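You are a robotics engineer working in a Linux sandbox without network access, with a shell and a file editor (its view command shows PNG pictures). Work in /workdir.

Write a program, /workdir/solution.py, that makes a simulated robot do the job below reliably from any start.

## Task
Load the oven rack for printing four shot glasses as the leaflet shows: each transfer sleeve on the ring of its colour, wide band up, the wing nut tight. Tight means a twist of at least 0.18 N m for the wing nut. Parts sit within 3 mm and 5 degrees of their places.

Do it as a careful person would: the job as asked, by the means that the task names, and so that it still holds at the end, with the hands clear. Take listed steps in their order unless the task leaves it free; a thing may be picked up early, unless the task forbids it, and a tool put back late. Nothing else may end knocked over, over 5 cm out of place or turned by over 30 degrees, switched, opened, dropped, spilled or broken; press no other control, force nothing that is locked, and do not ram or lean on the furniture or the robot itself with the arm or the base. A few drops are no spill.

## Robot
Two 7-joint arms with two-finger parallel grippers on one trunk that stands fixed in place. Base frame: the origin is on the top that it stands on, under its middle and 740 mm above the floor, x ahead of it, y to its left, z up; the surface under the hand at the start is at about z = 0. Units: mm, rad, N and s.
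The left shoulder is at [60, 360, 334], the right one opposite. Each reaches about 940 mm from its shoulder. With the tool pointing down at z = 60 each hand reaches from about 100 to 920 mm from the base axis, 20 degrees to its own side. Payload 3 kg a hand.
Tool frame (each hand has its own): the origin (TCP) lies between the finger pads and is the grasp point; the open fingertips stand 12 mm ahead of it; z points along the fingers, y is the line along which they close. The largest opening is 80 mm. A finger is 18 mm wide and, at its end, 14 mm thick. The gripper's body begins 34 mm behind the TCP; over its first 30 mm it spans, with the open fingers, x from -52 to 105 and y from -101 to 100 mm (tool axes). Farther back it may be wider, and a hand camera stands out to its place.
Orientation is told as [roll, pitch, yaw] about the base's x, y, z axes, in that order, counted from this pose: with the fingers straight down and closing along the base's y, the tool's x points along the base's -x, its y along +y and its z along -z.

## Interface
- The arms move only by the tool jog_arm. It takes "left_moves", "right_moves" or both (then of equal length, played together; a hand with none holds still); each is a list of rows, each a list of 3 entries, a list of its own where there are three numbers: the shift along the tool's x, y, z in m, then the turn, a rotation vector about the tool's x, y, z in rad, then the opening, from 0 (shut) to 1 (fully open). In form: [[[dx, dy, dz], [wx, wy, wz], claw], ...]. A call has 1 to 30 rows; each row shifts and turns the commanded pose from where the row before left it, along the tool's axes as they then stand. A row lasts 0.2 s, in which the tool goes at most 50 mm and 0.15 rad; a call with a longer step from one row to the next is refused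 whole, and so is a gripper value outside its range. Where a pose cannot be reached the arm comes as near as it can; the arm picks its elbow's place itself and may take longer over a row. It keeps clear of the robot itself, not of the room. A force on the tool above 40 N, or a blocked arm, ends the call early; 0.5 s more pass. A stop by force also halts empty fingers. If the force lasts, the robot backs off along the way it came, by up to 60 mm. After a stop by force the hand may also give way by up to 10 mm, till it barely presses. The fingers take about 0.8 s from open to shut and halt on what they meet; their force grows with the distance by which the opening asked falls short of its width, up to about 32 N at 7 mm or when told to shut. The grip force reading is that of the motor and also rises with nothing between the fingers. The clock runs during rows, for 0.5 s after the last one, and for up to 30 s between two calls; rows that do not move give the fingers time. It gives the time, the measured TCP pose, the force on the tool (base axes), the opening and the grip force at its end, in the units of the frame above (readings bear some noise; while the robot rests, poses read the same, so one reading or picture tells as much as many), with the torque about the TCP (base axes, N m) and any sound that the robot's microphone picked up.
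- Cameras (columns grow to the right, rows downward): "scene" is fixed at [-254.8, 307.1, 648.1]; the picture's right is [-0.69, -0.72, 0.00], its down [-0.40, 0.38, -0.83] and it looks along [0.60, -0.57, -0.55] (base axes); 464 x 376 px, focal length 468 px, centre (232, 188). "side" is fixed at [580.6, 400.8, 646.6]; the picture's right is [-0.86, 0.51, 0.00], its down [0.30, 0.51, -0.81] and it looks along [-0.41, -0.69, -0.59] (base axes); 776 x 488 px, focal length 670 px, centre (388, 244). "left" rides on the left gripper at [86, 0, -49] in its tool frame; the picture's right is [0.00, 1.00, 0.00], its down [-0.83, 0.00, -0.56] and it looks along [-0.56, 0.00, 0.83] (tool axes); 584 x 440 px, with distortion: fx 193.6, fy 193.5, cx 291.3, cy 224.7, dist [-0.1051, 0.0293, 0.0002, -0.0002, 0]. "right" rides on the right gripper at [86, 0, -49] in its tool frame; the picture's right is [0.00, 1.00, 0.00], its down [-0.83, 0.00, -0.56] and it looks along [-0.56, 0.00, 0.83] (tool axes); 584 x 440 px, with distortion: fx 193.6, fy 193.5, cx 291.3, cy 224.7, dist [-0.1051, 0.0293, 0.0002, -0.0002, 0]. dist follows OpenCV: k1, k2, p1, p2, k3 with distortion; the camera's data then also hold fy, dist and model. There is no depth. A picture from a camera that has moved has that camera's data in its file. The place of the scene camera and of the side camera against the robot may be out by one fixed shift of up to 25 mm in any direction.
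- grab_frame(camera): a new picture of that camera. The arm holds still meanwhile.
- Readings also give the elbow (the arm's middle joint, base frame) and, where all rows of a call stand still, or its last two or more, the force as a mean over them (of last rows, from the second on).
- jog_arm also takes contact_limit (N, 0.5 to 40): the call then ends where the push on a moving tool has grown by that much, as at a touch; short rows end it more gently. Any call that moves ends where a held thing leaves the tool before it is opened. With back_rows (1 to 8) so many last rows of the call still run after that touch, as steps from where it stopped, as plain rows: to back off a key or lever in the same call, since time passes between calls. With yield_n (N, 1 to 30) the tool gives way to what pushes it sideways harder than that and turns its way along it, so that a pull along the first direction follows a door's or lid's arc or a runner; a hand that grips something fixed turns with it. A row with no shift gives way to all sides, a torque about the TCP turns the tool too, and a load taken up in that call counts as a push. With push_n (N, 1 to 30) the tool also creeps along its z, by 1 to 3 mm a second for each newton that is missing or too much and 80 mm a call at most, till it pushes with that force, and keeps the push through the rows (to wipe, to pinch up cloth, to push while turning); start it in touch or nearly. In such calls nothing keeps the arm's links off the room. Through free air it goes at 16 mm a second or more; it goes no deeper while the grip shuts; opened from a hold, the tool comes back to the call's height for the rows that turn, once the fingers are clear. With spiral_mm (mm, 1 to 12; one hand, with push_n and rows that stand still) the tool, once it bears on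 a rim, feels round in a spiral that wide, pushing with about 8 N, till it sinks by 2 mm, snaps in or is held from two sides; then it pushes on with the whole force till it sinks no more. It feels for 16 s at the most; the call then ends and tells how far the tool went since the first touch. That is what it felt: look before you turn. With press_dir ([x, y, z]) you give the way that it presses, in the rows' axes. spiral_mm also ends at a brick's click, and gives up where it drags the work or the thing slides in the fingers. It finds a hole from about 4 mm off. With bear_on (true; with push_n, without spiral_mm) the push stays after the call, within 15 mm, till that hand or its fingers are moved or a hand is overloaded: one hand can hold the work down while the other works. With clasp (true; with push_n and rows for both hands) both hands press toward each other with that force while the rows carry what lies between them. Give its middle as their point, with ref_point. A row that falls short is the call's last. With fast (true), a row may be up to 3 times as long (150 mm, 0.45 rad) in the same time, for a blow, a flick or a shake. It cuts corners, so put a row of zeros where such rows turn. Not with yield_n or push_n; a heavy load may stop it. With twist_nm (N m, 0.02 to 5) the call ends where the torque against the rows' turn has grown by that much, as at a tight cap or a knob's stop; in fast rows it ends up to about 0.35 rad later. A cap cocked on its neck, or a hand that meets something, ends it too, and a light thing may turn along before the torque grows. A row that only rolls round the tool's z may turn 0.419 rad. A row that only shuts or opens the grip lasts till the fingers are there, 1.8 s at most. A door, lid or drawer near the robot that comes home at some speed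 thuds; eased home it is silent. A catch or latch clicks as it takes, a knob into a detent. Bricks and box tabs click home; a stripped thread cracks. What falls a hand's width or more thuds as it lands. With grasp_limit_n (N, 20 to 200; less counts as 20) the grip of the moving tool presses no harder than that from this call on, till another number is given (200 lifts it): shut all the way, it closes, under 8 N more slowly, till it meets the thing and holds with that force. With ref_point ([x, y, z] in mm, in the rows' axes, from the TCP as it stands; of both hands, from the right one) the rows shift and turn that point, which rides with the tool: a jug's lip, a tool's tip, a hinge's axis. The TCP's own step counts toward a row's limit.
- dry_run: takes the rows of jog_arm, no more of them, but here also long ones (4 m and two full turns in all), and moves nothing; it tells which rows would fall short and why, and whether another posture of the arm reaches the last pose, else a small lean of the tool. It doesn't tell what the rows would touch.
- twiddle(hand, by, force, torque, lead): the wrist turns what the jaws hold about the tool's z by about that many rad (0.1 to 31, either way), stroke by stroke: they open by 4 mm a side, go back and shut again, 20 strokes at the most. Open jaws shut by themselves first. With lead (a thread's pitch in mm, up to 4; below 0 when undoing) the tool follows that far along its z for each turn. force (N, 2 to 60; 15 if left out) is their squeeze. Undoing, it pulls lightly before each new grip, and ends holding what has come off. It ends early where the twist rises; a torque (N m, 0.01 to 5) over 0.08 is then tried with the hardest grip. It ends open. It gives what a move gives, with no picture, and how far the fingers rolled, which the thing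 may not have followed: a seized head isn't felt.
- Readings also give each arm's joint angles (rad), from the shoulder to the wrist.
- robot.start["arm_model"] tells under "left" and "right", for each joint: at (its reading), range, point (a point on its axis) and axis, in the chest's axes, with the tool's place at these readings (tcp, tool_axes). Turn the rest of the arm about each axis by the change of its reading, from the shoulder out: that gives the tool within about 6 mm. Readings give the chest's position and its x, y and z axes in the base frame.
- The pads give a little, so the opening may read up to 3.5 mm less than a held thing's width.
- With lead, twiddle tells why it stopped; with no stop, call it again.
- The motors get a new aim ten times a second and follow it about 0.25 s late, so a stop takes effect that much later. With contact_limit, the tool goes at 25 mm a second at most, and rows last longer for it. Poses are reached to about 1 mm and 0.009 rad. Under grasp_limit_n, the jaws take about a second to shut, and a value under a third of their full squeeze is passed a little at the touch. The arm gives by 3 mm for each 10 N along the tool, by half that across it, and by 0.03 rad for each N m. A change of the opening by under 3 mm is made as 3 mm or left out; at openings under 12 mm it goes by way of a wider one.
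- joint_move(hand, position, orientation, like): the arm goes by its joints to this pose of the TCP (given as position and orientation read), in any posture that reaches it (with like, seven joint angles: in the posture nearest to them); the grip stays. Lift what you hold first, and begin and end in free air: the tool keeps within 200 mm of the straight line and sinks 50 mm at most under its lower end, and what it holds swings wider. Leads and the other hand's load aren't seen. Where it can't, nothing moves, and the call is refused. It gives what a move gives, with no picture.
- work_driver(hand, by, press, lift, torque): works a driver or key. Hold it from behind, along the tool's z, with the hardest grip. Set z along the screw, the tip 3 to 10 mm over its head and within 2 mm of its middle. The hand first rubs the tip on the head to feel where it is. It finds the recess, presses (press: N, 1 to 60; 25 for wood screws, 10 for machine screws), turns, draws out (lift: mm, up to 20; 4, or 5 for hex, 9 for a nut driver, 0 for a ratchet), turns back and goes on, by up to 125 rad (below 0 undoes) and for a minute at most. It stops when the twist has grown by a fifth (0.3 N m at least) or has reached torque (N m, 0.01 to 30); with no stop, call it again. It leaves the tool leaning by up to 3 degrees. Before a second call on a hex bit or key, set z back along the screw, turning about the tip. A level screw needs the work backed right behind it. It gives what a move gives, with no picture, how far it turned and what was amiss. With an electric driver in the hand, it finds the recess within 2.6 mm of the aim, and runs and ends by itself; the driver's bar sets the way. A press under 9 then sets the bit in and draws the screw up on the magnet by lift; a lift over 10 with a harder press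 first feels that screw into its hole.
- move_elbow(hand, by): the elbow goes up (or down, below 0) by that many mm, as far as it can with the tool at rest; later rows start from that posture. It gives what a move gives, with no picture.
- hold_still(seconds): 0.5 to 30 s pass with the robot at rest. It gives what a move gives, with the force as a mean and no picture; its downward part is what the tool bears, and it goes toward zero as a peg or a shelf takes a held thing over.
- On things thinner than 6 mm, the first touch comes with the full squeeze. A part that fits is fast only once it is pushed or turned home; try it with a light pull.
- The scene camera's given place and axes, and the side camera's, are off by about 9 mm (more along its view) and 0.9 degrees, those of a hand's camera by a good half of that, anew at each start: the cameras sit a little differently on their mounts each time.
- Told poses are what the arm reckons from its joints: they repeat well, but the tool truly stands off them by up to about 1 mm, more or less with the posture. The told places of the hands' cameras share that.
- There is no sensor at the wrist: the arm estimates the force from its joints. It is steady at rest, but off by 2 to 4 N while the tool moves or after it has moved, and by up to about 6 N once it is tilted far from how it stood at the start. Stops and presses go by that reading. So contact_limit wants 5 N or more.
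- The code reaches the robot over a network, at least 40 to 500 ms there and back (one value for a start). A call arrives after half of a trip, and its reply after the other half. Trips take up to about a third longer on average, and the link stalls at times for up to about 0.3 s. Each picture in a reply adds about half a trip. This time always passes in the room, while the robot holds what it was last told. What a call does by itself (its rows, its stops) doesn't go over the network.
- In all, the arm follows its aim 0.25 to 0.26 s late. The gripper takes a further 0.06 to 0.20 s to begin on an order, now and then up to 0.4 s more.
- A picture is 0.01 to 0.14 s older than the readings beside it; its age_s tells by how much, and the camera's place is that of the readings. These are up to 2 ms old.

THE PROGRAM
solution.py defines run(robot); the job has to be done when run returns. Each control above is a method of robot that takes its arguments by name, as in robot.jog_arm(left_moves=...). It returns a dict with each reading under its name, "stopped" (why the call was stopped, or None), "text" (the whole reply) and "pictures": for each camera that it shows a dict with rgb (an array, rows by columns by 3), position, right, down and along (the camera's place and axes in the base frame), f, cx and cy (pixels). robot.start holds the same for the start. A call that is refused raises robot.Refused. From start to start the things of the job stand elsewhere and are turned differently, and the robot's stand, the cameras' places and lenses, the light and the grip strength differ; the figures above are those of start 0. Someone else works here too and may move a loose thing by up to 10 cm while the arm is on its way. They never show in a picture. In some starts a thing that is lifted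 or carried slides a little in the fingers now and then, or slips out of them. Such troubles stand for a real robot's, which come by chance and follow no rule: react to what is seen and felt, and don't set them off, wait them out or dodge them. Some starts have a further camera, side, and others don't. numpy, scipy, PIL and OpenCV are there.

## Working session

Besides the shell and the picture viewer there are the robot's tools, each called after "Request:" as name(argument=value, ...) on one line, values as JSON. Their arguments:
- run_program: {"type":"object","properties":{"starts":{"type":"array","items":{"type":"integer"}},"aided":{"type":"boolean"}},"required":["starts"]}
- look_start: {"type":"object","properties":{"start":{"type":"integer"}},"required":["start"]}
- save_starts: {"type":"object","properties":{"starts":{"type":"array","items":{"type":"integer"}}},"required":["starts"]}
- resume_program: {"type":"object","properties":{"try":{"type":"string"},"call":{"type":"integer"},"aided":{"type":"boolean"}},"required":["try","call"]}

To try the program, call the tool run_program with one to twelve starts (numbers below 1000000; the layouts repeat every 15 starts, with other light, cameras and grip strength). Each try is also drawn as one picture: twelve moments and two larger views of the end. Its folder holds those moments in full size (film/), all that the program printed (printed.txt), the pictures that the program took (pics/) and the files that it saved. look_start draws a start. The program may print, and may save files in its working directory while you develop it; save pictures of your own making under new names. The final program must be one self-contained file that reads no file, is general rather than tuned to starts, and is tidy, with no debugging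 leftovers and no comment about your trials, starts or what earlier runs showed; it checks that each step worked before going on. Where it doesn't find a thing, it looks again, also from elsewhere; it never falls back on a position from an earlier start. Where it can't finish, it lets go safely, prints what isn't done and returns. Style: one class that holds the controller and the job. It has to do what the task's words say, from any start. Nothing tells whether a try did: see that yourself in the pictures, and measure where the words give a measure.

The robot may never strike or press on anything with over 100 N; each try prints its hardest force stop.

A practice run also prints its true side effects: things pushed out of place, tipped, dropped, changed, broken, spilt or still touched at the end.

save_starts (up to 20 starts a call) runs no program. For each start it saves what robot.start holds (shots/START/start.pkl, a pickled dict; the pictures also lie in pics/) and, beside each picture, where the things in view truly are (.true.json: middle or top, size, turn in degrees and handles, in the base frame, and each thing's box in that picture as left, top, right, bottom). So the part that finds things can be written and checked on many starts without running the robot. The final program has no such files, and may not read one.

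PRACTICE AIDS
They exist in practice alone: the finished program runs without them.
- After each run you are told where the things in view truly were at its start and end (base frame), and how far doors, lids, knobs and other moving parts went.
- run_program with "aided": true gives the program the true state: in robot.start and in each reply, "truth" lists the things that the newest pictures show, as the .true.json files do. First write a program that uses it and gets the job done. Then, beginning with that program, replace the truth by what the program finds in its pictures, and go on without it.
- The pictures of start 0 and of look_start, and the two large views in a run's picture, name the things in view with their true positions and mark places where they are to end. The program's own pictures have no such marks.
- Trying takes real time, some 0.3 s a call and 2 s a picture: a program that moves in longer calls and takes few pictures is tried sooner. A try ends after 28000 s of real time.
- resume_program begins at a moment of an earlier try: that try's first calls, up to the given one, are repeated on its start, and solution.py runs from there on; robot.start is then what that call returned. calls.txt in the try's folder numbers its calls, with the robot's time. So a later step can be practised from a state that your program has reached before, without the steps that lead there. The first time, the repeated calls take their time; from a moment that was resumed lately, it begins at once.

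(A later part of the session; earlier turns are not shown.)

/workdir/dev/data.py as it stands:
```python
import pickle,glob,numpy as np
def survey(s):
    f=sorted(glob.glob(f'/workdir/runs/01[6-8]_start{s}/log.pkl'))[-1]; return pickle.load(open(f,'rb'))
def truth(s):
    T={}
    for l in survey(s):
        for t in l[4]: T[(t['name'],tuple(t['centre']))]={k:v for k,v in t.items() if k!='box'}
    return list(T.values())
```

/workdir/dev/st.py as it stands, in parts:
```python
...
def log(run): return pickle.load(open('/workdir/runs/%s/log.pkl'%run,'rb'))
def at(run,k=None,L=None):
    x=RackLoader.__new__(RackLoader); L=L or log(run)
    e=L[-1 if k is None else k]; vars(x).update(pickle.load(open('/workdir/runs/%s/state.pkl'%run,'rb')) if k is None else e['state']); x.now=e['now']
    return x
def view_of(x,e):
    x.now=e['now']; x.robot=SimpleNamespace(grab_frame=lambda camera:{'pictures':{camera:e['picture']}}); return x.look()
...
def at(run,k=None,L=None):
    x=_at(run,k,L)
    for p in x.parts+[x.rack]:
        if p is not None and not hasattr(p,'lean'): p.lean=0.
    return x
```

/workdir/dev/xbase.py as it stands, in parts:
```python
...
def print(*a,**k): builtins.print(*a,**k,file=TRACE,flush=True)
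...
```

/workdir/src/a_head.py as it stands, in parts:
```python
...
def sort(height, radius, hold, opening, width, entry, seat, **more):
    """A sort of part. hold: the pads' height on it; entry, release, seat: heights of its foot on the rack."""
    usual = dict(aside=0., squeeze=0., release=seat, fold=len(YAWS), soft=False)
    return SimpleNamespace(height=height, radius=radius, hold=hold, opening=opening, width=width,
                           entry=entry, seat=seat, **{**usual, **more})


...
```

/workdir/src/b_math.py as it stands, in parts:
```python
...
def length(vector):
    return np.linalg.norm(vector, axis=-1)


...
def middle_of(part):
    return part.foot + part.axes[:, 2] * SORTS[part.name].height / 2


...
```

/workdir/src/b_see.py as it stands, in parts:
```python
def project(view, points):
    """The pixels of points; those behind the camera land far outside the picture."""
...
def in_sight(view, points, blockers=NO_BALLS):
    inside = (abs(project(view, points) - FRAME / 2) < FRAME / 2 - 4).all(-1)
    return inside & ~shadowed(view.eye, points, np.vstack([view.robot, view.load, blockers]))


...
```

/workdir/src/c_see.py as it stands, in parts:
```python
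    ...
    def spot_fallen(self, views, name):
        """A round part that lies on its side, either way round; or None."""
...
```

```bash
cd /workdir; cat src/c_see.py
```

```text
    # ---- seeing ----

    def look(self):
        """A picture from the hand's camera, with all that is needed to measure in it."""
        picture = self.robot.grab_frame(camera=self.hand)['pictures'][self.hand]
        rgb = cv2.GaussianBlur(picture['rgb'].astype(np.float32), (0, 0), .6)
        shade = np.log(rgb + 20)
        tcp, axes = self.pose()
        finger = FINGER + [0, self.reading('width') / 2, 0, 1.5]
        robot = [placed(np.vstack([finger, finger * [1, -1, 1, 1]]), axes, tcp), self.other_arm()]
        robot += arm_balls(self.hand, self.reading('joint angles'))[:3]
        told = Rotation.from_matrix(np.stack([picture[key] for key in ('right', 'down', 'along')], 1)).as_matrix()
        view = SimpleNamespace(
            rgb=rgb, told=(picture['position'], told), focal=(picture['f'], picture['fy']), dist=picture['dist'],
            centre=(picture['cx'] - .5, picture['cy'] - .5), robot=np.vstack(robot), load=placed(self.load(), axes, tcp),
            floor=np.median(length(shade[2:] - shade[:-2])), grey=np.median(rgb[::4, ::4]),
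            white=np.median(chroma(rgb[::4, ::4]), (0, 1)))
        return remount(view, self.mount[self.hand])

    def views_from(self, stations, origin=(0, 0, 0)):
        """Pictures from those stations (x, y, z, yaw, pitch in degrees) that the hand can get to."""
        views = []
        for x, y, z, yaw, pitch in stations:
            axes = attitude(np.radians(yaw + np.array([0, -12, 12])), np.radians(pitch))
            points = (np.add(origin, (x, y, z)) - axes @ EYE)[:, None]
            ease, q = self.postures(points, axes, self.opening[self.hand], self.posts())
            if ease.max() > .3 and self.travel(q[(ease - [0, .2, .2]).argmax()]):
                views.append(self.look())
        return views

    def blockers(self, *left_out):
        """The balls of all known parts that may hide something."""
        return np.vstack([NO_BALLS] + [placed(part_balls(part.name), part.axes, part.foot) for part in self.parts
                                       if not any(part is other for other in left_out)])

    def refit(self, item, views, reaches=(4, 2.5, 1.5), rise=.001, tilt=.001):
        """A copy of a thing, moved to where the pictures show it, with the quality of the fit."""
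        def stage(view):
            return lambda p: (view, item.foot + p[:3], Rotation.from_rotvec(p[3:] / 50).as_matrix() @ item.axes)

        blockers, found = self.blockers(item), copy(item)
        views = sorted((view for view in views if in_sight(view, item.foot[None] + 10 * UP)[0]),
                       key=lambda view: length(view.eye - item.foot))[:8] or views[:1]
        spread = (8, 8, rise, tilt, tilt, 8 if item.lean or item.name not in ROUND else .001)
        fitted, found.quality = match([(item.name, blockers, stage(view)) for view in views], spread, reaches)
        put(found, *stage(None)(fitted)[1:])
        return found

    def spot_rack(self, views):
        """Where the four coloured rings most likely lie."""
        layers = [from_above(view, PLATE) for view in views]
        tint = blend([(chroma(rgb) - view.white, weight) for view, (rgb, weight) in zip(views, layers)])
        rings = {}
        for colour in PEGS:
            like = likeness(tint, colour).astype(np.float32)
            rings[colour] = cv2.filter2D(like, -1, disc(24, 36)) - cv2.filter2D(like, -1, disc(39, 47))
        best = (-1, None)
        for yaw in np.radians(np.arange(0, 360, 2)):
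            scores = np.array([np.roll(rings[colour], -np.rint(turn(2, yaw)[:2, :2] @ peg / CELL).astype(int), (0, 1))
                               for colour, peg in PEGS.items()])
            score = scores.mean(0) + scores.min(0)
            if score.max() > best[0]:
                best = score.max(), thing('rack', next(peaks(score, 1, 0))[0], fold(yaw))
        return best[1]

    def calibrate(self, rack, views):
        """Fits the rack, with its load, and the camera's seat on the hand together; False if they are not borne out."""
        def stage(view, item, mount):
            return lambda p: (remount(view, mount + p[3:]),
                              rack.foot + (*p[:2], 0) + turn(2, p[2] / 100) @ (item.foot - rack.foot),
                              turn(2, p[2] / 100) @ item.axes)

        before, fits = self.rack, []
        self.move_rack(rack)
        items = [rack] + [part for part in self.parts if part.seat and part.name in ('wrap', 'cross')]
        for tilt in [np.zeros(3), *circle(3.5, 0, count=8)]:
            mount = self.mount[self.hand] + (0, 0, 0, *tilt)
            sights = [(item.name, self.blockers(item), stage(view, item, mount)) for view in views for item in items]
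            fits.append((*match(sights, [30] * 3 + [10] * 3 + [2] * 3, (8, 6, 4, 3, 2, 1.5, 1.5)), mount))
            if fits[-1][1] > .55:
                break
        fitted, quality, mount = max(fits, key=lambda fit: fit[1])
        if quality < .4:
            self.move_rack(before)
            return False
        self.mount[self.hand] = mount + fitted[3:]
        self.move_rack(thing('rack', rack.foot + (*fitted[:2], 0), rack.yaw + fitted[2] / 100))
        views[:] = [remount(view, self.mount[self.hand]) for view in views]
        return True

    def find_rack(self, views):
        return len(views) > 2 and (self.rack and self.calibrate(self.rack, views) or self.calibrate(self.spot_rack(views), views))

    def move_rack(self, rack):
        """Takes over a new place of the rack, for all that sits on it too."""
        for part in self.parts:
            if part.seat:
                change = rack.axes @ self.rack.axes.T
                put(part, rack.foot + change @ (part.foot - self.rack.foot), change @ part.axes)
        self.rack = rack

    def spot_parts(self, views, name, count):
        """Up to so many parts of a sort that stand on the table: by rim and colour, then by their whole outline."""
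        z = {'cross': 2., 'nut': 12.}.get(name, SORTS[name].height)
        inside = blend([(np.dstack([chroma(rgb) - view.white, rgb.mean(2) / view.grey]), weight)
                        for view in views for rgb, weight in [from_above(view, z)]])
        inside = cv2.filter2D(inside.astype(np.float32), -1, disc(0, .8 * SORTS[name].radius))
        tint, grey = inside[..., :2], inside[..., 2]
        colours = np.array([likeness(tint, colour) for colour in PEGS])
        suits = {'glass': (grey > .6) & (length(tint) < .25), 'sleeve': colours.max(0) > .3,
                 'nut': likeness(tint, 'brass') > .3}.get(name, (grey < .75) & (length(tint) < .3))
        yaws, field = [0.] if name in ROUND else np.arange(0, 2 * np.pi / SORTS[name].fold, .08), edges_from_above(views, z)
        scores = np.array([outline_score(field, thing(name, (0, 0, 0), yaw)) for yaw in yaws])
        score, turned, colour = scores.max(0) * (suits & (self.off_rack(table_points(0)) > 5)), scores.argmax(0), colours.argmax(0)
        found = [self.refit(thing(name, foot, yaws[turned[cell]], colour=name == 'sleeve' and list(PEGS)[colour[cell]]), views)
                 for foot, cell in peaks(score, count + 3, 25) if score[cell] > .2]
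        kept = []
        for part in sorted(found, key=lambda part: -part.quality):
            if part.quality > .44 and all(length(part.foot - other.foot) > 25 and (not part.colour or part.colour != other.colour)
                                          for other in kept):
                kept.append(part)
        return kept[:count]

    def spot_fallen(self, views, name):
        """A round part that lies on its side, either way round; or None."""
        sort, places, known = SORTS[name], table_points(0), self.blockers()
        yaws, field = np.arange(0, np.pi, .07), edges_from_above(views, sort.radius)
        scores = np.array([outline_score(field, lying(name, (0, 0), yaw)) for yaw in yaws])
        free = cKDTree(known[:, :2]).query(places[..., :2])[0] > sort.radius + 4
        score, turned = scores.max(0) * (free & (self.off_rack(places) > 5)), scores.argmax(0)
        found = [self.refit(lying(name, middle, yaws[turned[cell]]), views, (6, 4, 2.5, 1.5, 1.5))
                 for middle, cell in peaks(score, 12, 20)]
        self.dbg = [(middle_of(f), np.degrees(f.yaw), f.quality) for f in found], [score[c] for m, c in peaks(score, 12, 20)]
        part = max(found, key=lambda part: part.quality)
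        return part if part.quality > .44 else None

    def off_rack(self, points):
        return (abs((points - self.rack.foot) @ self.rack.axes)[..., :2] - PLATE_HALF).max(-1)

    def find_wall(self, views):
        """The first long line on the table beyond the rack and the parts, else a line just beyond them."""
        outermost = min(item.foot[1] for item in self.parts + [self.rack])
        field, places = edges_from_above(views, 0), table_points(0)
        lines = cv2.blur(-field[abs(places[:, 0, 0] - 300) < 220, :, 0].mean(0)[None], (3, 1))[0]
        lines[places[0, :, 1] > outermost - 25] = 0
        return places[0, lines.argmax(), 1] + 3 if lines.max() > .4 else outermost - 45

    def map_clutter(self, views):
        """Upright posts that cover all else that stands on the table."""
        clouds = [stereo(view, sorted(views, key=lambda other: length(other.eye - view.eye)
                                      + 200 * length(other.axes[:, 2] - view.axes[:, 2]))[1:5]) for view in views]
        sure = [cloud[cKDTree(np.vstack(clouds[:k] + clouds[k + 1:])).query(cloud, 4)[0][:, -1] < 7]
                for k, cloud in enumerate(clouds)]
        points = np.vstack(sure)
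        points = points[(points[:, 2] > 12) & (self.off_rack(points) > 14) & (points[:, 1] > self.wall + 25)
                        & (length(points[:, :2] - SHOULDER[:2]) > 130) & (length(points[:, :2] + SHOULDER[:2] * (-1, 1)) > 130)]
        known = self.blockers()
        points = points[(length(points[:, None, :2] - known[:, :2]) - known[:, 3]).min(1, initial=99) > 13]
        points = points[cKDTree(points).query(points, 12)[0][:, -1] < 15]
        points, posts = points[np.argsort(-points[:, 2])], []
        while len(points):
            x, y, z = points[0]
            radius = 6 + z / 16
            posts.append((x, y, radius, z + 3))
            points = points[length(points[:, :2] - (x, y)) > 1.4 * radius]
        return np.reshape(posts, (-1, 4))

    def survey(self, doubted=None):
        """Finds the rack, the loose parts and all that is in the way, from as many sides as it takes."""
        self.parts = [part for part in self.parts if part.seat]
        self.clutter, views = np.vstack([self.clutter, UNSEEN]), self.views_from(HIGH_STATIONS)
        if not self.find_rack(views):
            views += self.views_from(SPARE_STATIONS)
            if not self.find_rack(views):
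                raise Unfinished('the rack is not to be seen')
        high = len(views)
        views += self.views_from(RACK_STATIONS, self.rack.foot)
        self.calibrate(self.rack, views)
        self.parts = [part for part in self.parts if part.name != doubted or self.refit(part, views, rise=3).quality > .35]
        for spare in (SPARE_STATIONS, ()):
            self.parts = [part for part in self.parts if part.seat]
            for name in ('sleeve', 'wrap', 'cross', 'nut', 'glass'):
                self.parts += self.spot_parts(views, name, self.missing(name)) if self.missing(name) else []
            if not any(map(self.missing, SORTS)):
                break
            views += self.views_from(spare)
        for part in self.parts:
            if not part.seat:
                found = self.refit(part, views, (2, 1.5))
                propped = self.refit(part, views, (8, 6, 4, 2.5, 1.5), rise=8, tilt=8)
                if propped.quality > found.quality + .12 and propped.foot[2] > 2:
                    found = propped
                put(part, found.foot, found.axes)
        self.wall = self.find_wall(views)
        self.clutter = self.map_clutter(views[:high])

    def missing(self, name):
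        return len(self.seats(name)) - sum(part.name == name for part in self.parts)
```

```bash
cd /workdir; cat src/e_job.py src/f_tail.py; cat dev/build.py dev/hook.py
```

```text
    # ---- handling one part ----

    def carry_to(self, foot, yaw, **options):
        """Moves the hand straight so that its part is square to the table at a place; False if it does not get there."""
        axes = turn(2, yaw) @ turn(1, self.held.lean) @ self.held.axes.T
        tcp = foot - axes @ self.held.foot
        return self.line(tcp, axes, **options) and length(self.pose()[0] - tcp) < 4

    def held_pose(self):
        tcp, axes = self.pose()
        return tcp + axes @ self.held.foot, axes @ self.held.axes

    def hangs(self):
        """Whether the fingers still have their part."""
        return abs(self.reading('width') - self.held.sort.width) < 3.5 and self.reading('finger_force') > 1.2

    def has_slid(self):
        return (PADS - self.held.foot) @ self.held.axes[:, 2] > self.held.sort.hold + 4

    def measure_held(self, view):
        """Finds how the part sits in the fingers; gives the quality of the fit."""
        held, (tcp, tool), view = self.held, self.pose(), copy(view)
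        up, view.load = held.axes[:, 2], NO_BALLS
        frame = np.stack([np.cross((0, 1, 0), up), (0, 1, 0), up], 1)
        spread = (2, 1, 1, .5, 1.5, .001 if held.name in ROUND else 2)

        def in_hand(p):
            spin = Rotation.from_rotvec(frame @ p[3:] / 50).as_matrix()
            return PADS + spin @ (held.foot - PADS) + frame @ p[:3], spin @ held.axes

        def fit(guess):
            def stage(p):
                foot, axes = in_hand(guess + p)
                return view, tcp + tool @ foot, tool @ axes

            fitted, quality = match([(held.name, NO_BALLS, stage)], spread, (6, 4, 2.5, 1.5, 1.5))
            return quality, guess + fitted

        quality, change = fit(np.zeros(6))
        if quality < .55:
            fits = [fit(np.array([0, 0, drop, 0, tilt, 0.])) for drop in range(5, -21, -5) for tilt in (-10, 0, 10)]
            merits = [found - .004 * abs(p[2]) - .02 * abs(p[4]) for found, p in fits]
            if max(merits) > quality + .04:
                quality, change = fit(fits[np.argmax(merits)][1])
        if quality > .33:
            held.foot, held.axes = in_hand(change)
        return quality, change

    def sight(self, part):
        """Looks whether a loose part is still about where it was, and takes over its place."""
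        found = self.refit(part, [self.look()], (6, 4, 2.5, 1.5))
        if found.quality > .35:
            put(part, found.foot, found.axes)
        return found.quality > .35

    def fetch(self, part, hold):
        """Takes a part from the table; True once it hangs in the fingers at the hover."""
        sort, way, axes = hold.sort, hold.pick, attitude(hold.pick.yaw, hold.pick.pitch)
        if not self.travel(way.q):
            return False
        self.grip(sort.opening)
        grasp, start = thing(part.name, PADS, part.yaw, part.lean), part.yaw
        grasp.axes, grasp.sort = axes.T @ grasp.axes, sort
        grasp.foot = PADS - sort.hold * grasp.axes[:, 2] - (0, hold.side * sort.aside, 0)

        def reach(height, **options):
            tool = part.axes @ grasp.axes.T
            tcp = part.foot + height * UP - tool @ grasp.foot
            return self.line(tcp, tool, **options) and length(self.pose()[0] - tcp) < 4

        there = self.sight(part) and reach(25) and self.sight(part) and reach(22) and reach(0, contact_limit=7)
        self.held = grasp
        if there:
            self.grip(sort.squeeze)
            there = self.hangs()
        if not there:
            self.grip(sort.opening)
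        foot = self.held_pose()[0]
        self.carry_to(np.array([*foot[:2], max(foot[2], part.foot[2] + 25)]), part.yaw, step=8.)
        self.carry_to(way.hover, start)
        if there and self.hangs():
            self.parts = [other for other in self.parts if other is not part]
            self.measure_held(self.look())
            return True
        self.held = None
        return False

    def aim(self, seat):
        """Measures the rack and the held part in one picture; gives the place for the part's foot."""
        view = self.look()
        self.measure_held(view)
        rack = self.refit(self.rack, [view], (6, 4, 2.5, 1.5), rise=1)
        if rack.quality < .4:
            return None
        self.move_rack(rack)
        return self.goal(self.held.name, seat).foot

    def insert(self, seat, yaw):
        """Lowers the held part onto its peg or rod; True once it is down."""
        sort = SORTS[self.held.name]
        for attempt in range(4):
            for _ in range(4):
                foot = self.aim(seat)
                if foot is None or not self.hangs():
                    return False
                above = foot + (sort.entry + 7 - sort.seat) * UP
                now, axes = self.held_pose()
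                if length((now - above) * (1, 1, .1)) < .5 and length(axes[:2, 2]) < .02:
                    break
                self.carry_to(above, yaw)
            down = foot + (sort.release - sort.seat) * UP
            if self.carry_to(above - 11 * UP, yaw, step=2.5, contact_limit=6):
                self.carry_to(down - 1.5 * UP, yaw, contact_limit=6)
            elif attempt and not sort.soft:
                self.jog([(np.zeros(3), np.zeros(3))] * 3, push_n=8, spiral_mm=3, press_dir=(-UP @ self.pose()[1]).tolist())
                self.measure_held(self.look())
                self.carry_to(self.held_pose()[0], yaw)
            if self.held_pose()[0][2] < down[2] + 2.5:
                return True
            self.carry_to(above, yaw, step=8.)
        return False

    def stand(self, foot, yaw):
        """Lowers the held part onto the table; True once it is down."""
        self.measure_held(self.look())
        self.carry_to(foot + 25 * UP, yaw)
        self.carry_to(foot - UP, yaw, contact_limit=6)
        return self.held_pose()[0][2] < foot[2] + 5

    def deliver(self, part, goal, way, yaw):
        """Takes the held part to a place, lets go of it there and draws back; True if it is seen there."""
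        sort = self.held.sort
        if not (self.travel(way.q) and self.hangs()):
            return False
        self.held.lean = goal.lean
        down = self.insert(goal.seat, yaw) if goal.seat else self.stand(goal.foot, yaw)
        foot = self.held_pose()[0]
        if down:
            self.grip(sort.opening)
        self.carry_to(np.array([*foot[:2], max(foot[2], min(foot[2] + 25, way.hover[2]), bool(goal.seat) * (sort.entry + 8))]), yaw)
        self.carry_to(way.hover, yaw)
        if not down:
            return False
        self.held, part.seat, part.lean = None, goal.seat, goal.lean
        put(part, np.array([*foot[:2], goal.foot[2]]), turn(2, yaw) @ turn(1, goal.lean))
        self.parts.append(part)
        return self.refit(part, [self.look()]).quality > .3

    def transfer(self, part, goal, hold):
        """Takes a part to a place on the rack or on the table, else back; True if it is seen at the goal."""
        yaw = hold.place.yaw + part.yaw - hold.pick.yaw
        if part.name == 'cross':
            yaw = yaw - fold(yaw - goal.yaw, np.pi / 2)
        if self.fetch(part, hold) and self.has_slid() and self.deliver(part, copy(part), hold.pick, part.yaw):
            self.fetch(part, hold)
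        if self.held and self.deliver(part, goal, hold.place, yaw):
            return True
        if self.held and self.hangs():
            self.deliver(part, copy(part), hold.pick, part.yaw)
        if self.held and self.hangs():
            raise Unfinished(f'a {part.name} could not be put down')
        self.held = None
        self.grip(hold.sort.opening)
        return False

    def free_spots(self, part):
        """Places on the table, well apart and in easy reach, with the most room around them."""
        spots = table_points(0, 10).reshape(-1, 3)
        spots = spots[(abs(length((spots - SHOULDER)[:, :2]) - 350) < 130) & (self.off_rack(spots) > 45) & (spots[:, 0] > 150)]
        room = self.room_gap(np.hstack([spots + 40 * UP, np.zeros((len(spots), 1))])[:, None], self.posts(part))
        chosen = []
        for spot in spots[np.argsort(-room)][:(room > SORTS[part.name].radius + 15).sum()]:
            if all(length(spot - other) > 40 for other in chosen):
                chosen.append(spot)
        return chosen[:12]

    def relay(self, part, goal, least):
        """A free spot from where a part can be taken in a better hold, and the hold to get it there; or None.

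        A part on its side is stood up, or else laid down where it can be stood up from.
        """
        stands = [thing(part.name, spot, np.arctan2(*(spot - SHOULDER)[1::-1])) for spot in self.free_spots(part)]
        stops = [(stand, goal) for stand in stands]
        if part.lean:
            stops += [(lying(part.name, stand.foot, stand.yaw + yaw), stand) for stand in stands[:4] for yaw in YAWS[::8]]
        for stop, end in stops:
            first = self.plan_transfer(part, stop)
            if first and first.ease > least:
                second = self.plan_transfer(stop, end, part)
                if second and second.ease > least:
                    return stop, first
        return None

    def shift_rack(self, to):
        """Lifts the rack a little by its rod and stands it at a place close by; True if it is seen afterwards."""
        best = (.15,)
        posts = self.posts()
        posts = posts[length(posts[:, :2] - self.rack.foot[:2]) > 8]
        for pitch in np.radians([34, 26, 42, 50]):
            axes = attitude(YAWS, pitch)
            pads = np.array([(*self.rack.foot[:2], 150), (*self.rack.foot[:2], ROD_HOLD), (*to, ROD_HOLD), (*to, 150)])
            ease, q = self.postures(pads - apply(axes, PADS)[:, None], axes, 30, posts)
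            best = max(best, (ease.max(), axes[ease.argmax()], q[ease.argmax()]), key=lambda option: option[0])
        if len(best) == 1 or not self.travel(best[2]):
            return True
        self.grip(30)
        if not self.sight_rack():
            return False
        start, there, lead = self.rack.foot, np.array([*to, 0.]), ROD_HOLD * UP - best[1] @ PADS
        if self.line(start + lead + 30 * UP, best[1]) and self.line(start + lead, best[1], contact_limit=7):
            self.grip(0, grasp_limit_n=20)
            if self.grip(0, grasp_limit_n=200) > 4:
                self.line(start + lead + 7 * UP, step=3.)
                self.line(there + lead + 7 * UP, step=4.)
                self.line(there + lead - UP, step=2.)
            self.grip(30)
        foot = (self.pose()[0] - lead) * (1, 1, 0)
        self.line(foot + lead + 45 * UP, best[1])
        self.shifted = self.shifted + (foot - start)[:2]
        self.move_rack(thing('rack', foot, self.rack.yaw))
        return self.sight_rack()

    def sight_rack(self):
        rack = self.refit(self.rack, [self.look()], (8, 6, 4, 2.5, 1.5))
        if rack.quality > .4:
            self.move_rack(rack)
        return rack.quality > .4

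    # ---- the wing nut ----

    def plan_turning(self, nut):
        """The yaw and posture above the nut from which the hand, pointing down, can roll by half a turn."""
        points = np.tile(nut.foot + np.outer([75, 16, 8], UP), (len(YAWS), 1, 1))
        posts = self.posts(nut)
        ease, q = self.postures(points, attitude(YAWS, 0), 56, posts[length(posts[:, :2] - nut.foot[:2]) > 8], np.pi + .1)
        return SimpleNamespace(ease=ease.max(), q=q[ease.argmax()], yaw=YAWS[ease.argmax()])

    def nut_views(self, way):
        """Three pictures over half a turn of the hand above the nut."""
        if not self.travel(way.q):
            raise Unfinished('the hand has no way to the wing nut')
        views = [self.look()]
        for _ in range(2):
            self.roll(np.pi / 2)
            views.append(self.look())
        return views

    def spot_nut(self, views):
        """The nut's height and yaw on its rod, by its colour."""
        yaws, feet = np.arange(0, np.pi, .05), self.rack.foot + np.outer(np.arange(92, 122, .5), UP)
        points = feet[:, None, None] + BRASS @ inverse(turn(2, yaws))
        score = np.mean([sample(likeness(chroma(view.rgb) - view.white, 'brass').astype(np.float32), project(view, points))
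                         for view in views], (0, 3))
        height, yaw = np.unravel_index(cv2.GaussianBlur(score, (0, 0), 1.5).argmax(), score.shape)
        if score[height, yaw] < .6:
            raise Unfinished('the wing nut is not to be seen on its rod')
        return thing('nut', feet[height], yaws[yaw], seat='rod')

    def run_down(self, tcp, spare):
        """Turns the nut by half turns until it holds the twist. spare: the roll that is left for the first stroke."""
        stalls = 0
        for _ in range(30):
            if self.grip(0) < 10:
                break
            made = self.roll(spare, .13, twist_nm=.3)
            stalls = stalls + 1 if self.now['stopped'] and made < .25 else 0
            if self.now['stopped']:
                made += self.roll(min(spare - made, .1), .05)
            spare, loaded = spare - made, self.reading('wrist_torque')[2]
            self.grip(56)
            if loaded - self.reading('wrist_torque')[2] > TIGHT or stalls == 3:
                return True
            if spare < .1:
                spare -= self.roll(-np.pi)
                self.line(tcp, attitude(self.reading('orientation')[2], 0))
        self.grip(56)
        return False

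    def tighten(self):
        """Tightens the wing nut with the left hand, which has the room to roll above it."""
        if not self.travel(AWAY):
            raise Unfinished('the right arm cannot make room at the wing nut')
        self.hand = 'left'
        way = self.plan_turning(next(part for part in self.parts if part.name == 'nut'))
        if way.ease <= 0:
            raise Unfinished('the hand has no room to turn the wing nut')
        self.grip(56)
        views = self.nut_views(way)
        self.find_rack(views)
        nut = loose = self.spot_nut(views)
        for _ in range(3):
            spare = (nut.yaw - way.yaw) % np.pi
            self.roll(-spare)
            tcp, axes = self.on_rack(0, 0, NUT_SEAT + 15.5), attitude(way.yaw + spare - np.pi, 0)
            tight = self.line(tcp + 32 * UP, axes) and self.line(tcp, axes, contact_limit=7) and self.run_down(tcp, spare)
            self.line(self.pose()[0] + 65 * UP)
            nut = self.spot_nut(self.nut_views(way))
            if tight and nut.foot[2] < loose.foot[2] - 3:
                return
        raise Unfinished('the wing nut is not tight')

    # ---- the job ----

    def seats(self, name):
        """The places of a sort on the rack, the nearest to the arm first."""
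        if name in ('cross', 'nut'):
            return ['rod']
        return sorted(PEGS, key=lambda colour: length((self.on_rack(*PEGS[colour], 0) - SHOULDER)[:2]))

    def goal(self, name, seat):
        return thing(name, self.on_rack(*PEGS.get(seat, (0, 0)), SORTS[name].seat),
                     self.rack.yaw + np.pi / 4 * (name == 'cross'), seat=seat)

    def load_next(self, name, seats):
        """Loads whichever part of a sort is handiest for one of the open seats; False if things are not as thought."""
        loose = sorted((part for part in self.parts if part.name == name and not part.seat),
                       key=lambda part: -length((part.foot - SHOULDER)[:2]))
        pairs = [(part, self.goal(name, seat)) for seat in seats for part in loose if part.colour in (False, seat)]
        if not pairs:
            raise Unfinished(f'a {name} is not to be seen')
        options = []
        for part, goal in pairs if name == 'sleeve' else pairs[:len(loose)]:
            hold = None if part.lean else self.plan_transfer(part, goal)
            options.append((hold.ease if hold else -1, part, goal, hold))
            if options[-1][0] > .5:
                break
        ease, part, goal, hold = max(options, key=lambda option: option[0])
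        goal, hold = ease < .25 and self.relay(part, goal, max(ease + .15, 0)) or (goal, hold)
        if not hold:
            raise Unfinished(f'the hand has no way to take a {name} to the rack')
        return self.transfer(part, goal, hold)

    def load_all(self, name):
        """One step of the leaflet."""
        to = self.plan_rack_shift() if name != 'nut' else None
        if to is not None and not self.shift_rack(to):
            self.survey()
        for _ in range(14):
            taken = [part.seat for part in self.parts if part.name == name]
            seats = [seat for seat in self.seats(name) if seat not in taken]
            if not seats:
                return
            if not self.load_next(name, seats):
                self.survey(name)
        raise Unfinished(f'not every {name} would go on the rack')

    def withdraw(self):
        """Stands down whatever is still held and takes the hand out of the way."""
        if self.held and self.hangs():
            self.line(self.pose()[0] - self.held_pose()[0][2] * UP, contact_limit=6)
            self.grip(self.held.sort.opening)
        self.held, tcp = None, self.pose()[0]
        self.line(np.array([*tcp[:2], max(tcp[2], 180)]), contact_limit=15)
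        self.travel(PARKED)

    def run(self):
        steps = [f'put on every {name}' for name in SORTS] + ['tighten the wing nut']
        try:
            for hand in SIDE:
                self.hand = hand
                self.line(np.array([*self.pose()[0][:2], max(self.pose()[0][2], 380)]))
            self.travel(PARKED)
            self.hand = 'right'
            self.survey()
            for name in SORTS:
                self.load_all(name)
                steps.pop(0)
            self.tighten()
            print('The rack is loaded and the wing nut is tight.')
        except (Unfinished, self.robot.Refused) as reason:
            print(f'Stopped: {reason}. Not done: {", ".join(steps)}.')
        self.withdraw()


def run(robot):
    RackLoader(robot).run()
import sys
R=lambda f:open('/workdir/src/'+f).read()
def source(): return ''.join(map(R,['a_head.py','b_math.py','b_see.py','c_init.py','d_move.py','c_see.py','e_job.py','f_tail.py']))
if __name__=='__main__':
    s=source()
    if 'final' not in sys.argv: s+=open('/workdir/dev/hook.py').read()
    if 'resume' in sys.argv:
        import pickle,base64,re
        run,n,code=sys.argv[2],int(sys.argv[3]),open(sys.argv[4]).read()
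        L=pickle.load(open('/workdir/runs/%s/log.pkl'%run,'rb')); e=[e for e in L if e['n']<=n][-1]
        T=open('/workdir/runs/%s/trace.txt'%run).read(); extra=0
        print('state of call',e['n'],e['stack'],'-> resume at call',n+extra)
        s=s.replace('RESUME = None','RESUME = %r'%((base64.b64encode(pickle.dumps(e['state'])),n+extra,code),))
    if 'exp' in sys.argv:
        import pickle,base64
        s=s.replace('RESUME = None','RESUME = %r'%((base64.b64encode(pickle.dumps({})),0,open(sys.argv[2]).read()),))
    compile(s,'solution.py','exec'); open('/workdir/solution.py','w').write(s); print(len(s.split('\n')),'lines')


# ---------- development hook ----------
import pickle, time, builtins, traceback, copy as _copy
np.set_printoptions(precision=2, suppress=True, linewidth=240)
_T = open('trace.txt', 'w')
def say(*a): builtins.print(*a, file=_T, flush=True)
def _brief(o):
    if isinstance(o, SimpleNamespace):
        if hasattr(o, 'rgb'): return 'view'
        if hasattr(o, 'name'): return '<%s%s %s y%.0f%s%s%s>' % (o.name, ':' + o.colour if getattr(o, 'colour', 0) else '', o.foot, np.degrees(o.yaw), ' tilt%.1f' % np.degrees(np.arccos(min(o.axes[2, 2], 1))) if o.axes[2, 2] < .99999 else '', ' q%.2f' % o.quality if hasattr(o, 'quality') else '', ' @' + o.seat if o.seat else '')
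        return '{' + ' '.join('%s=%s' % (k, _brief(v)) for k, v in vars(o).items() if k not in ('q',)) + '}'
    if isinstance(o, (list, tuple)): return '[' + ' '.join(map(_brief, o)) + ']' if len(o) < 6 else '[%d]' % len(o)
    if isinstance(o, np.ndarray): return str(o) if o.size < 10 and o.ndim < 2 else 'arr%s' % (o.shape,)
    if isinstance(o, (float, np.floating)): return '%.2f' % o
    return str(o)
class Rec:
    def __init__(s, r): s.r = r; s.Refused = r.Refused; s.start = r.start; s.n = 0; s.log = []; s.last = 'right'; s.seen = {}; s.truth = []; s.sounds = []
    def __getattr__(s, name):
        def f(**k):
            try: o = getattr(s.r, name)(**k)
            except s.r.Refused as e:
                say('      REFUSED', name, k.get('position'), str(e)[:160]); raise
            s.n += 1
            if name == 'grab_frame':
                c = s.ctl; s.truth = o.get('truth') or []
                s.log.append(dict(n=s.n, picture=o['pictures'][k['camera']], now={a: b for a, b in c.now.items() if a != 'pictures'}, truth=s.truth, stack=list(STACK),
                                  state=_copy.deepcopy({a: b for a, b in vars(c).items() if a not in ('robot', 'now')})))
                say('      #%d pic [%d]' % (s.n, len(s.log) - 1))
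                for t in s.truth:
                    old = s.seen.setdefault(t['name'], [])
                    if not any(length(np.subtract(t['centre'], p[0])) < 1.8 and abs(t['tilt'] - p[1]) < 2 for p in old):
                        if len(s.log) > 8: say('        TRUTH', t['name'], t['centre'], 'yaw', t['yaw'], 'tilt', t['tilt'], t['foot_top_z'])
                        old.append((t['centre'], t['tilt']))
            else:
                if name == 'dry_run': say('      dry', o.get('text')); return o
                h = k.get('hand') or ('left' if 'left_moves' in k else 'right' if 'right_moves' in k else s.last); s.last = h
                ex = {a: b for a, b in k.items() if a not in ('left_moves', 'right_moves', 'hand', 'position', 'orientation', 'like')}
                more = {a: b for a, b in o.items() if not a.startswith(('left', 'right', 'chest', 'stop')) and a not in ('t', 'stopped', 'text', 'pictures', 'truth')}
                say('      #%d %s %s t%.0f' % (s.n, name[:5], h[0], o['t']), o[h + '_position'], np.degrees(o[h + '_orientation']).round().astype(int).tolist(), 'F', o[h + '_force'], 'Tz', o[h + '_wrist_torque'][2], 'w', o[h + '_width'], o[h + '_finger_force'],
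                    *(['q', np.round(o[h + '_joint angles'], 1).tolist()] if 'like' in k else []), ex or '', ('STOP ' + str(o['stopped'])[:150]) if o['stopped'] else '', more or '')
            return o
        return f
STACK = []
def _wrap(name, fn):
    def g(self, *a, **k):
        if name in LOUD: say('%s> %s %s' % (' ' * len(STACK), name, ' '.join(map(_brief, a))))
        STACK.append(name); t = time.time()
        try: r = fn(self, *a, **k)
        finally: STACK.pop()
        if not (name == 'refit' and ('survey' in STACK or 'unchanged' in STACK)): say('%s< %s %s = %s%s' % (' ' * len(STACK), name, '' if name in LOUD else ' '.join(map(_brief, a)), _brief(r), ' (%.0fs)' % (time.time() - t) if time.time() - t > 3 else ''))
        return r
    return g
MUTE = set('reading other_arm load roll pose joints jog line grip on_rack posts room_gap arm_ease postures strokes travel_ease route swing travel look blockers off_rack missing seats move_rack goal run has_slid carry_to hangs held_pose'.split())
LOUD = set('withdraw survey transfer fetch insert deliver tighten shift_rack relay set_down inspect'.split())
for _n, _f in list(vars(RackLoader).items()):
    if callable(_f) and not _n.startswith('_') and _n not in MUTE: setattr(RackLoader, _n, _wrap(_n, _f))
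RESUME = None
def run(robot):
    rec = Rec(robot); x = rec.ctl = RackLoader(rec); t = time.time()
    try:
        if RESUME:
            import base64; vars(x).update(pickle.loads(base64.b64decode(RESUME[0]))); rec.n = RESUME[1]; exec(RESUME[2], dict(globals(), x=x, rec=rec))
        else: x.run()
    except Exception: say(traceback.format_exc()); raise
    finally:
        say('END real %.0f s, robot %.0f s, %d calls, %d pics' % (time.time() - t, x.now['t'], rec.n, len(rec.log)))
        pickle.dump(rec.log, open('log.pkl', 'wb')); pickle.dump({a: b for a, b in vars(x).items() if a not in ('robot', 'now')}, open('state.pkl', 'wb'))
```

```bash
cd /workdir; cat dev/st.py; echo ------; cat dev/off.py; echo ------; cat tmp/exp_tip.py 2>/dev/null || cat dev/tmp/exp_tip.py; echo ------; cat tmp/t9.py 2>/dev/null || cat dev/tmp/t9.py; ls runs | tail -20
```

```text
import sys,pickle,time; sys.path.insert(0,'/workdir/dev')
import build; exec(build.source())
np.set_printoptions(precision=2,suppress=True,linewidth=220)
def log(run): return pickle.load(open('/workdir/runs/%s/log.pkl'%run,'rb'))
def at(run,k=None,L=None):
    x=RackLoader.__new__(RackLoader); L=L or log(run)
    e=L[-1 if k is None else k]; vars(x).update(pickle.load(open('/workdir/runs/%s/state.pkl'%run,'rb')) if k is None else e['state']); x.now=e['now']
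    return x
def view_of(x,e):
    x.now=e['now']; x.robot=SimpleNamespace(grab_frame=lambda camera:{'pictures':{camera:e['picture']}}); return x.look()
def drawmap(x,out,s=1.1):
    im=np.full((int(800*s),int(860*s),3),255,np.uint8); P=lambda p:(int((80-p[1])*s),int((760-p[0])*s))
    for p in sorted(x.posts(),key=lambda p:p[3]):
        c=cv2.applyColorMap(np.uint8([[min(p[3],255)]]),cv2.COLORMAP_JET)[0,0]; cv2.circle(im,P(p),int(p[2]*s),tuple(map(int,c)),-1)
    for v in range(0,800,100): cv2.putText(im,str(v),P((v,75)),0,.4,(0,0,0)); cv2.putText(im,str(-v),P((-20,-v)),0,.4,(0,0,0))
    cv2.line(im,P((0,x.wall)),P((760,x.wall)),(0,0,0)); 
    for p in x.parts: cv2.putText(im,p.name,P(p.foot),0,.4,(0,0,0))
    cv2.imwrite(out,im)
_at=at
def at(run,k=None,L=None):
    x=_at(run,k,L)
    for p in x.parts+[x.rack]:
        if p is not None and not hasattr(p,'lean'): p.lean=0.
    return x
------
import sys,pickle,time; sys.path.insert(0,'/workdir/dev')
import data,kin
R=lambda f:open(f).read()
import build; exec(build.source())
np.set_printoptions(precision=2,suppress=True,linewidth=220)
COL=dict(wave='blue',mountain='green',flower='pink',sunrise='orange')
def parts_of(T):
    out=[]
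    for t in T:
        n=t['name'].split()[-1]
        if n in SORTS:
            yaw=np.radians(t['yaw']+45*(n=='cross'))*(n in('cross','nut'))
            out.append(SimpleNamespace(name=n,colour=COL.get(t["name"].split()[0],False),foot=np.array([*t['centre'][:2],0.]),yaw=yaw,axes=turn(2,yaw),seat=None))
    return out
def clutter_of(T,c):
    fy=35 if c[1]>-330 else -65
    out=[[x,y,15,80] for x in np.linspace(388,488,6) for y in np.linspace(fy-50,fy+50,6)]+[[x,y,15,50] for x in np.linspace(180,335,8) for y in (fy+5,fy+25)]
    for t in T:
        if t['name']=='leaflet':
            A=turn(2,np.radians(t['yaw']+90))[:2,:2]
            out+=[[*(t['centre'][:2]+A@[-85+z*.55,y]),15,z+10] for z in range(10,280,25) for y in range(-205,210,20)]
    return np.array(out,float)
def mk(n):
    x=RackLoader.__new__(RackLoader); T=data.truth(n) if n!=2 else kin.things(2); rk=[t for t in T if 'rack' in t['name']][0]; c=np.array(rk['centre'][:2])
    x.now={'left_joint angles':PARKED,'right_joint angles':np.array([-.5,-.4,.6,2.6,.3,1.4,0])}
    x.rack=SimpleNamespace(foot=np.array([*c,0.]),yaw=np.radians(rk['yaw']+90),axes=turn(2,np.radians(rk['yaw']+90))); x.home=c.copy(); x.parts=parts_of(T); x.clutter=clutter_of(T,c)
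    x.wall=-583 if c[1]>-330 else -682; x.opening={'left':80,'right':80}; x.hand='right'; x.held=None; x.shifted=np.zeros(2); x.random=np.random.default_rng(0)
    return x
------
for hand in SIDE:
    x.hand = hand
    x.line(np.array([*x.pose()[0][:2], max(x.pose()[0][2], 380)]))
x.travel(PARKED); x.hand = 'right'; x.survey()
for name, tilt in (('glass', 38), ('sleeve', 42), ('wrap', 55)):
    part = max((p for p in x.parts if p.name == name), key=lambda p: p.foot[0])
    stop = thing(name, part.foot, 0.)
    hold = x.plan_transfer(part, stop)
    if hold and x.fetch(part, hold):
        axes = attitude(hold.pick.yaw, hold.pitch - np.radians(tilt))
        x.line(part.foot + (hold.sort.hold + 45) * UP + 25 * heading(hold.pick.yaw), axes, contact_limit=8)
        x.grip(hold.sort.opening + 8); x.held = None
        x.line(x.pose()[0] + 90 * UP)
        x.clutter = np.vstack([x.clutter, [(*part.foot[:2], 60, 55)]])
x.survey()
seen = {}
for e in rec.log[-16:]:
    for t in e['truth']:
        if t['tilt'] > 45 and t['name'].split()[-1] in ROUND: seen[t['name']] = t
for t in seen.values():
    say('LYING', t)
    u = heading(np.radians(t['yaw'] + 90))
    x.views_from([(*(s * 130 * u)[:2], 270, 0, 34) for s in (1, -1)], (*t['centre'][:2], 0))
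------
exec(open('/workdir/dev/st.py').read())
def seen(x,views,part,points,normals):
    out=[]
    for v in views:
        P=part.foot+points@part.axes.T; ray=v.eye-P
        w=(((normals@part.axes.T)*ray).sum(-1)/length(ray)>.33)&in_sight(v,P,x.blockers(part))
        rgb=sample(v.rgb,project(v,P)); out.append(np.where(w[:,None],np.hstack([chroma(rgb)-v.white,rgb.mean(1,keepdims=True)/v.grey]),np.nan))
    return np.array(out)
import warnings; warnings.simplefilter('ignore')
for run in ('027_start16','029_start18','029_start20','029_start22'):
    L=log(run); ks=[k for k,e in enumerate(L) if 'survey' in e['stack'] and (k>14 if run[2]=='9' else 72<=e['n']<=105)]; ends=list(range(ks[-1]+1,len(L))) if run[2]=='9' else []
    x=at(run,None,L) if run[2]=='9' else at(run,ks[-1]+1,L); views=[view_of(x,L[k]) for k in ks]; ev=[view_of(x,L[k]) for k in ends]
    f=x.spot_fallen(views,'glass'); print(run,f.foot,np.degrees(f.yaw))
    side=np.nanmedian(seen(x,views,f,np.array([(-19,0,z) for z in (20,40,60)]),np.array([-1,0,0]))[...,2])
    for z,n in ((0,-1),(80,1)):
        s=seen(x,views+ev,f,circle(7,z,count=8),n*UP)[...,2]
        print('   end',z,'side %.2f'%side,np.round([a for a in np.nanmedian(s,1)/side if a==a],2))
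    if run in('029_start20','029_start22'):
        f=x.spot_fallen(views,'sleeve'); print('  sleeve',f.foot,np.degrees(f.yaw))
        N=circle(1,0,count=12); 
        prof=[np.nanmedian(np.nanmedian(length(seen(x,views+ev,f,N*20.5+z*UP,N)[...,:2]),0)) for z in np.arange(-4,79,3)]; print(np.round(prof,1))
# standing sleeves
for run in ('027_start16','029_start18','027_start19','027_start23'):
    L=log(run); ks=[k for k,e in enumerate(L) if 'survey' in e['stack'] and e['n']<32]; x=at(run,ks[-1]+1,L); views=[view_of(x,L[k]) for k in ks]
    for f in x.parts:
        if f.name=='sleeve':
            N=circle(1,0,count=12); prof=[np.nanmedian(np.nanmedian(length(seen(x,views,f,N*20.5+z*UP,N)[...,:2]),0)) for z in np.arange(-4,79,3)]; print(f.colour[:4],''.join('%d'%min(9,p*10) if p==p else '-' for p in prof),end='  ')
    print()
025_start1
026_start0
026_start1
026_start13
026_start3
027_start15
027_start16
027_start17
027_start19
027_start20
027_start21
027_start22
027_start23
028_start16
028_start17
028_start20
028_start24
029_start18
029_start20
029_start22
```

```bash
cd /workdir; cat > dev/tmp/t10.py <<'E'
exec(open('/workdir/dev/st.py').read())
rows=[]
for run in ('027_start16','029_start18','029_start20','029_start22'):
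    L=log(run); ks=[k for k,e in enumerate(L) if 'survey' in e['stack'] and (k>14 if run[2]=='9' else 72<=e['n']<=105)]; ends=list(range(ks[-1]+1,len(L))) if run[2]=='9' else []
    x=at(run,None,L) if run[2]=='9' else at(run,ks[-1]+1,L); views=[view_of(x,L[k]) for k in ks]; ev=[view_of(x,L[k]) for k in ends]
    f=x.spot_fallen(views,'glass'); print(run,f.foot,np.degrees(f.yaw), [ (t['name'],t['centre'],t['yaw'],t['tilt']) for t in L[ks[2]]['truth'] if 'glass' in t['name'] and t['tilt']>40])
    m=middle_of(f); al=[v for v in views+ev if in_sight(v,m[None])[0]]
    al.sort(key=lambda v:length(v.eye-m))
    row=[]
    for v in al[:7]:
        c=project(v,m[None])[0]; r=193*60/length(v.eye-m)
        im=cv2.getRectSubPix(v.rgb,(int(2*r),int(2*r)),tuple(map(float,c))); row.append(cv2.resize(im,(200,200),interpolation=cv2.INTER_CUBIC))
    row+= [np.zeros((200,200,3),np.float32)]*(7-len(row))
    rows.append(np.hstack(row))
cv2.imwrite('/workdir/dev/tmp/o.png',np.vstack(rows)[...,::-1].clip(0,255).astype(np.uint8))
E
python dev/tmp/t10.py
```

```text
bash: dev/tmp/t10.py: No such file or directory
python3.13: can't open file '/workdir/dev/tmp/t10.py': [Errno 2] No such file or directory
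```

View /workdir/dev/tmp/o.png

```text
The path /workdir/dev/tmp/o.png does not exist. Please provide a valid path.
```

```bash
cd /workdir; ls; ls tmp | head -50; cat > tmp/t10.py <<'E'
exec(open('/workdir/dev/st.py').read())
rows=[]
for run in ('027_start16','029_start18','029_start20','029_start22'):
    L=log(run); ks=[k for k,e in enumerate(L) if 'survey' in e['stack'] and (k>14 if run[2]=='9' else 72<=e['n']<=105)]; ends=list(range(ks[-1]+1,len(L))) if run[2]=='9' else []
    x=at(run,None,L) if run[2]=='9' else at(run,ks[-1]+1,L); views=[view_of(x,L[k]) for k in ks]; ev=[view_of(x,L[k]) for k in ends]
    f=x.spot_fallen(views,'glass'); print(run,f.foot,np.degrees(f.yaw), [ (t['name'],t['centre'],t['yaw'],t['tilt']) for t in L[ks[2]]['truth'] if 'glass' in t['name'] and t['tilt']>40])
    m=middle_of(f); al=[v for v in views+ev if in_sight(v,m[None])[0]]
    al.sort(key=lambda v:length(v.eye-m))
    row=[]
    for v in al[:7]:
        c=project(v,m[None])[0]; r=193*60/length(v.eye-m)
        im=cv2.getRectSubPix(v.rgb,(int(2*r),int(2*r)),tuple(map(float,c))); row.append(cv2.resize(im,(200,200),interpolation=cv2.INTER_CUBIC))
    row+= [np.zeros((200,200,3),np.float32)]*(7-len(row))
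    rows.append(np.hstack(row))
cv2.imwrite('/workdir/tmp/o.png',np.vstack(rows)[...,::-1].clip(0,255).astype(np.uint8))
E
python tmp/t10.py
```

```text
dev
pics
runs
shots
solution.py
src
src_020
src_025
src_027
start0
tmp
a.png
a.txt
b.png
b.txt
cal.pkl
e1.py
ed1.py
ed2.py
ed3.py
ed4.py
exp_tip.py
f1.txt
f2.txt
leaf.png
m.png
m2.png
m_right.png
m_scene.png
m_side.png
map.png
n.png
t.py
t1.py
t2.py
t3.py
t4.py
t5.py
t6.py
t7.py
t8.py
t9.py
x0.npy
027_start16 [ 427.78 -375.76   19.  ] 7.143395665349515 [('white shot glass', [470.0, -369.0, 19.0], -83.0, 90)]
029_start18 [ 473.26 -420.84   19.  ] 118.69328155616402 [('white shot glass', [455.0, -387.0, 19.0], -150.0, 90)]
029_start20 [ 400.24 -479.35   19.  ] 69.67354835590375 [('white shot glass', [414.0, -442.0, 19.0], -20.0, 90)]
029_start22 [ 518.51 -340.98   19.  ] 142.90441685169546 [('white shot glass', [486.0, -317.0, 19.0], -127.0, 90)]
```

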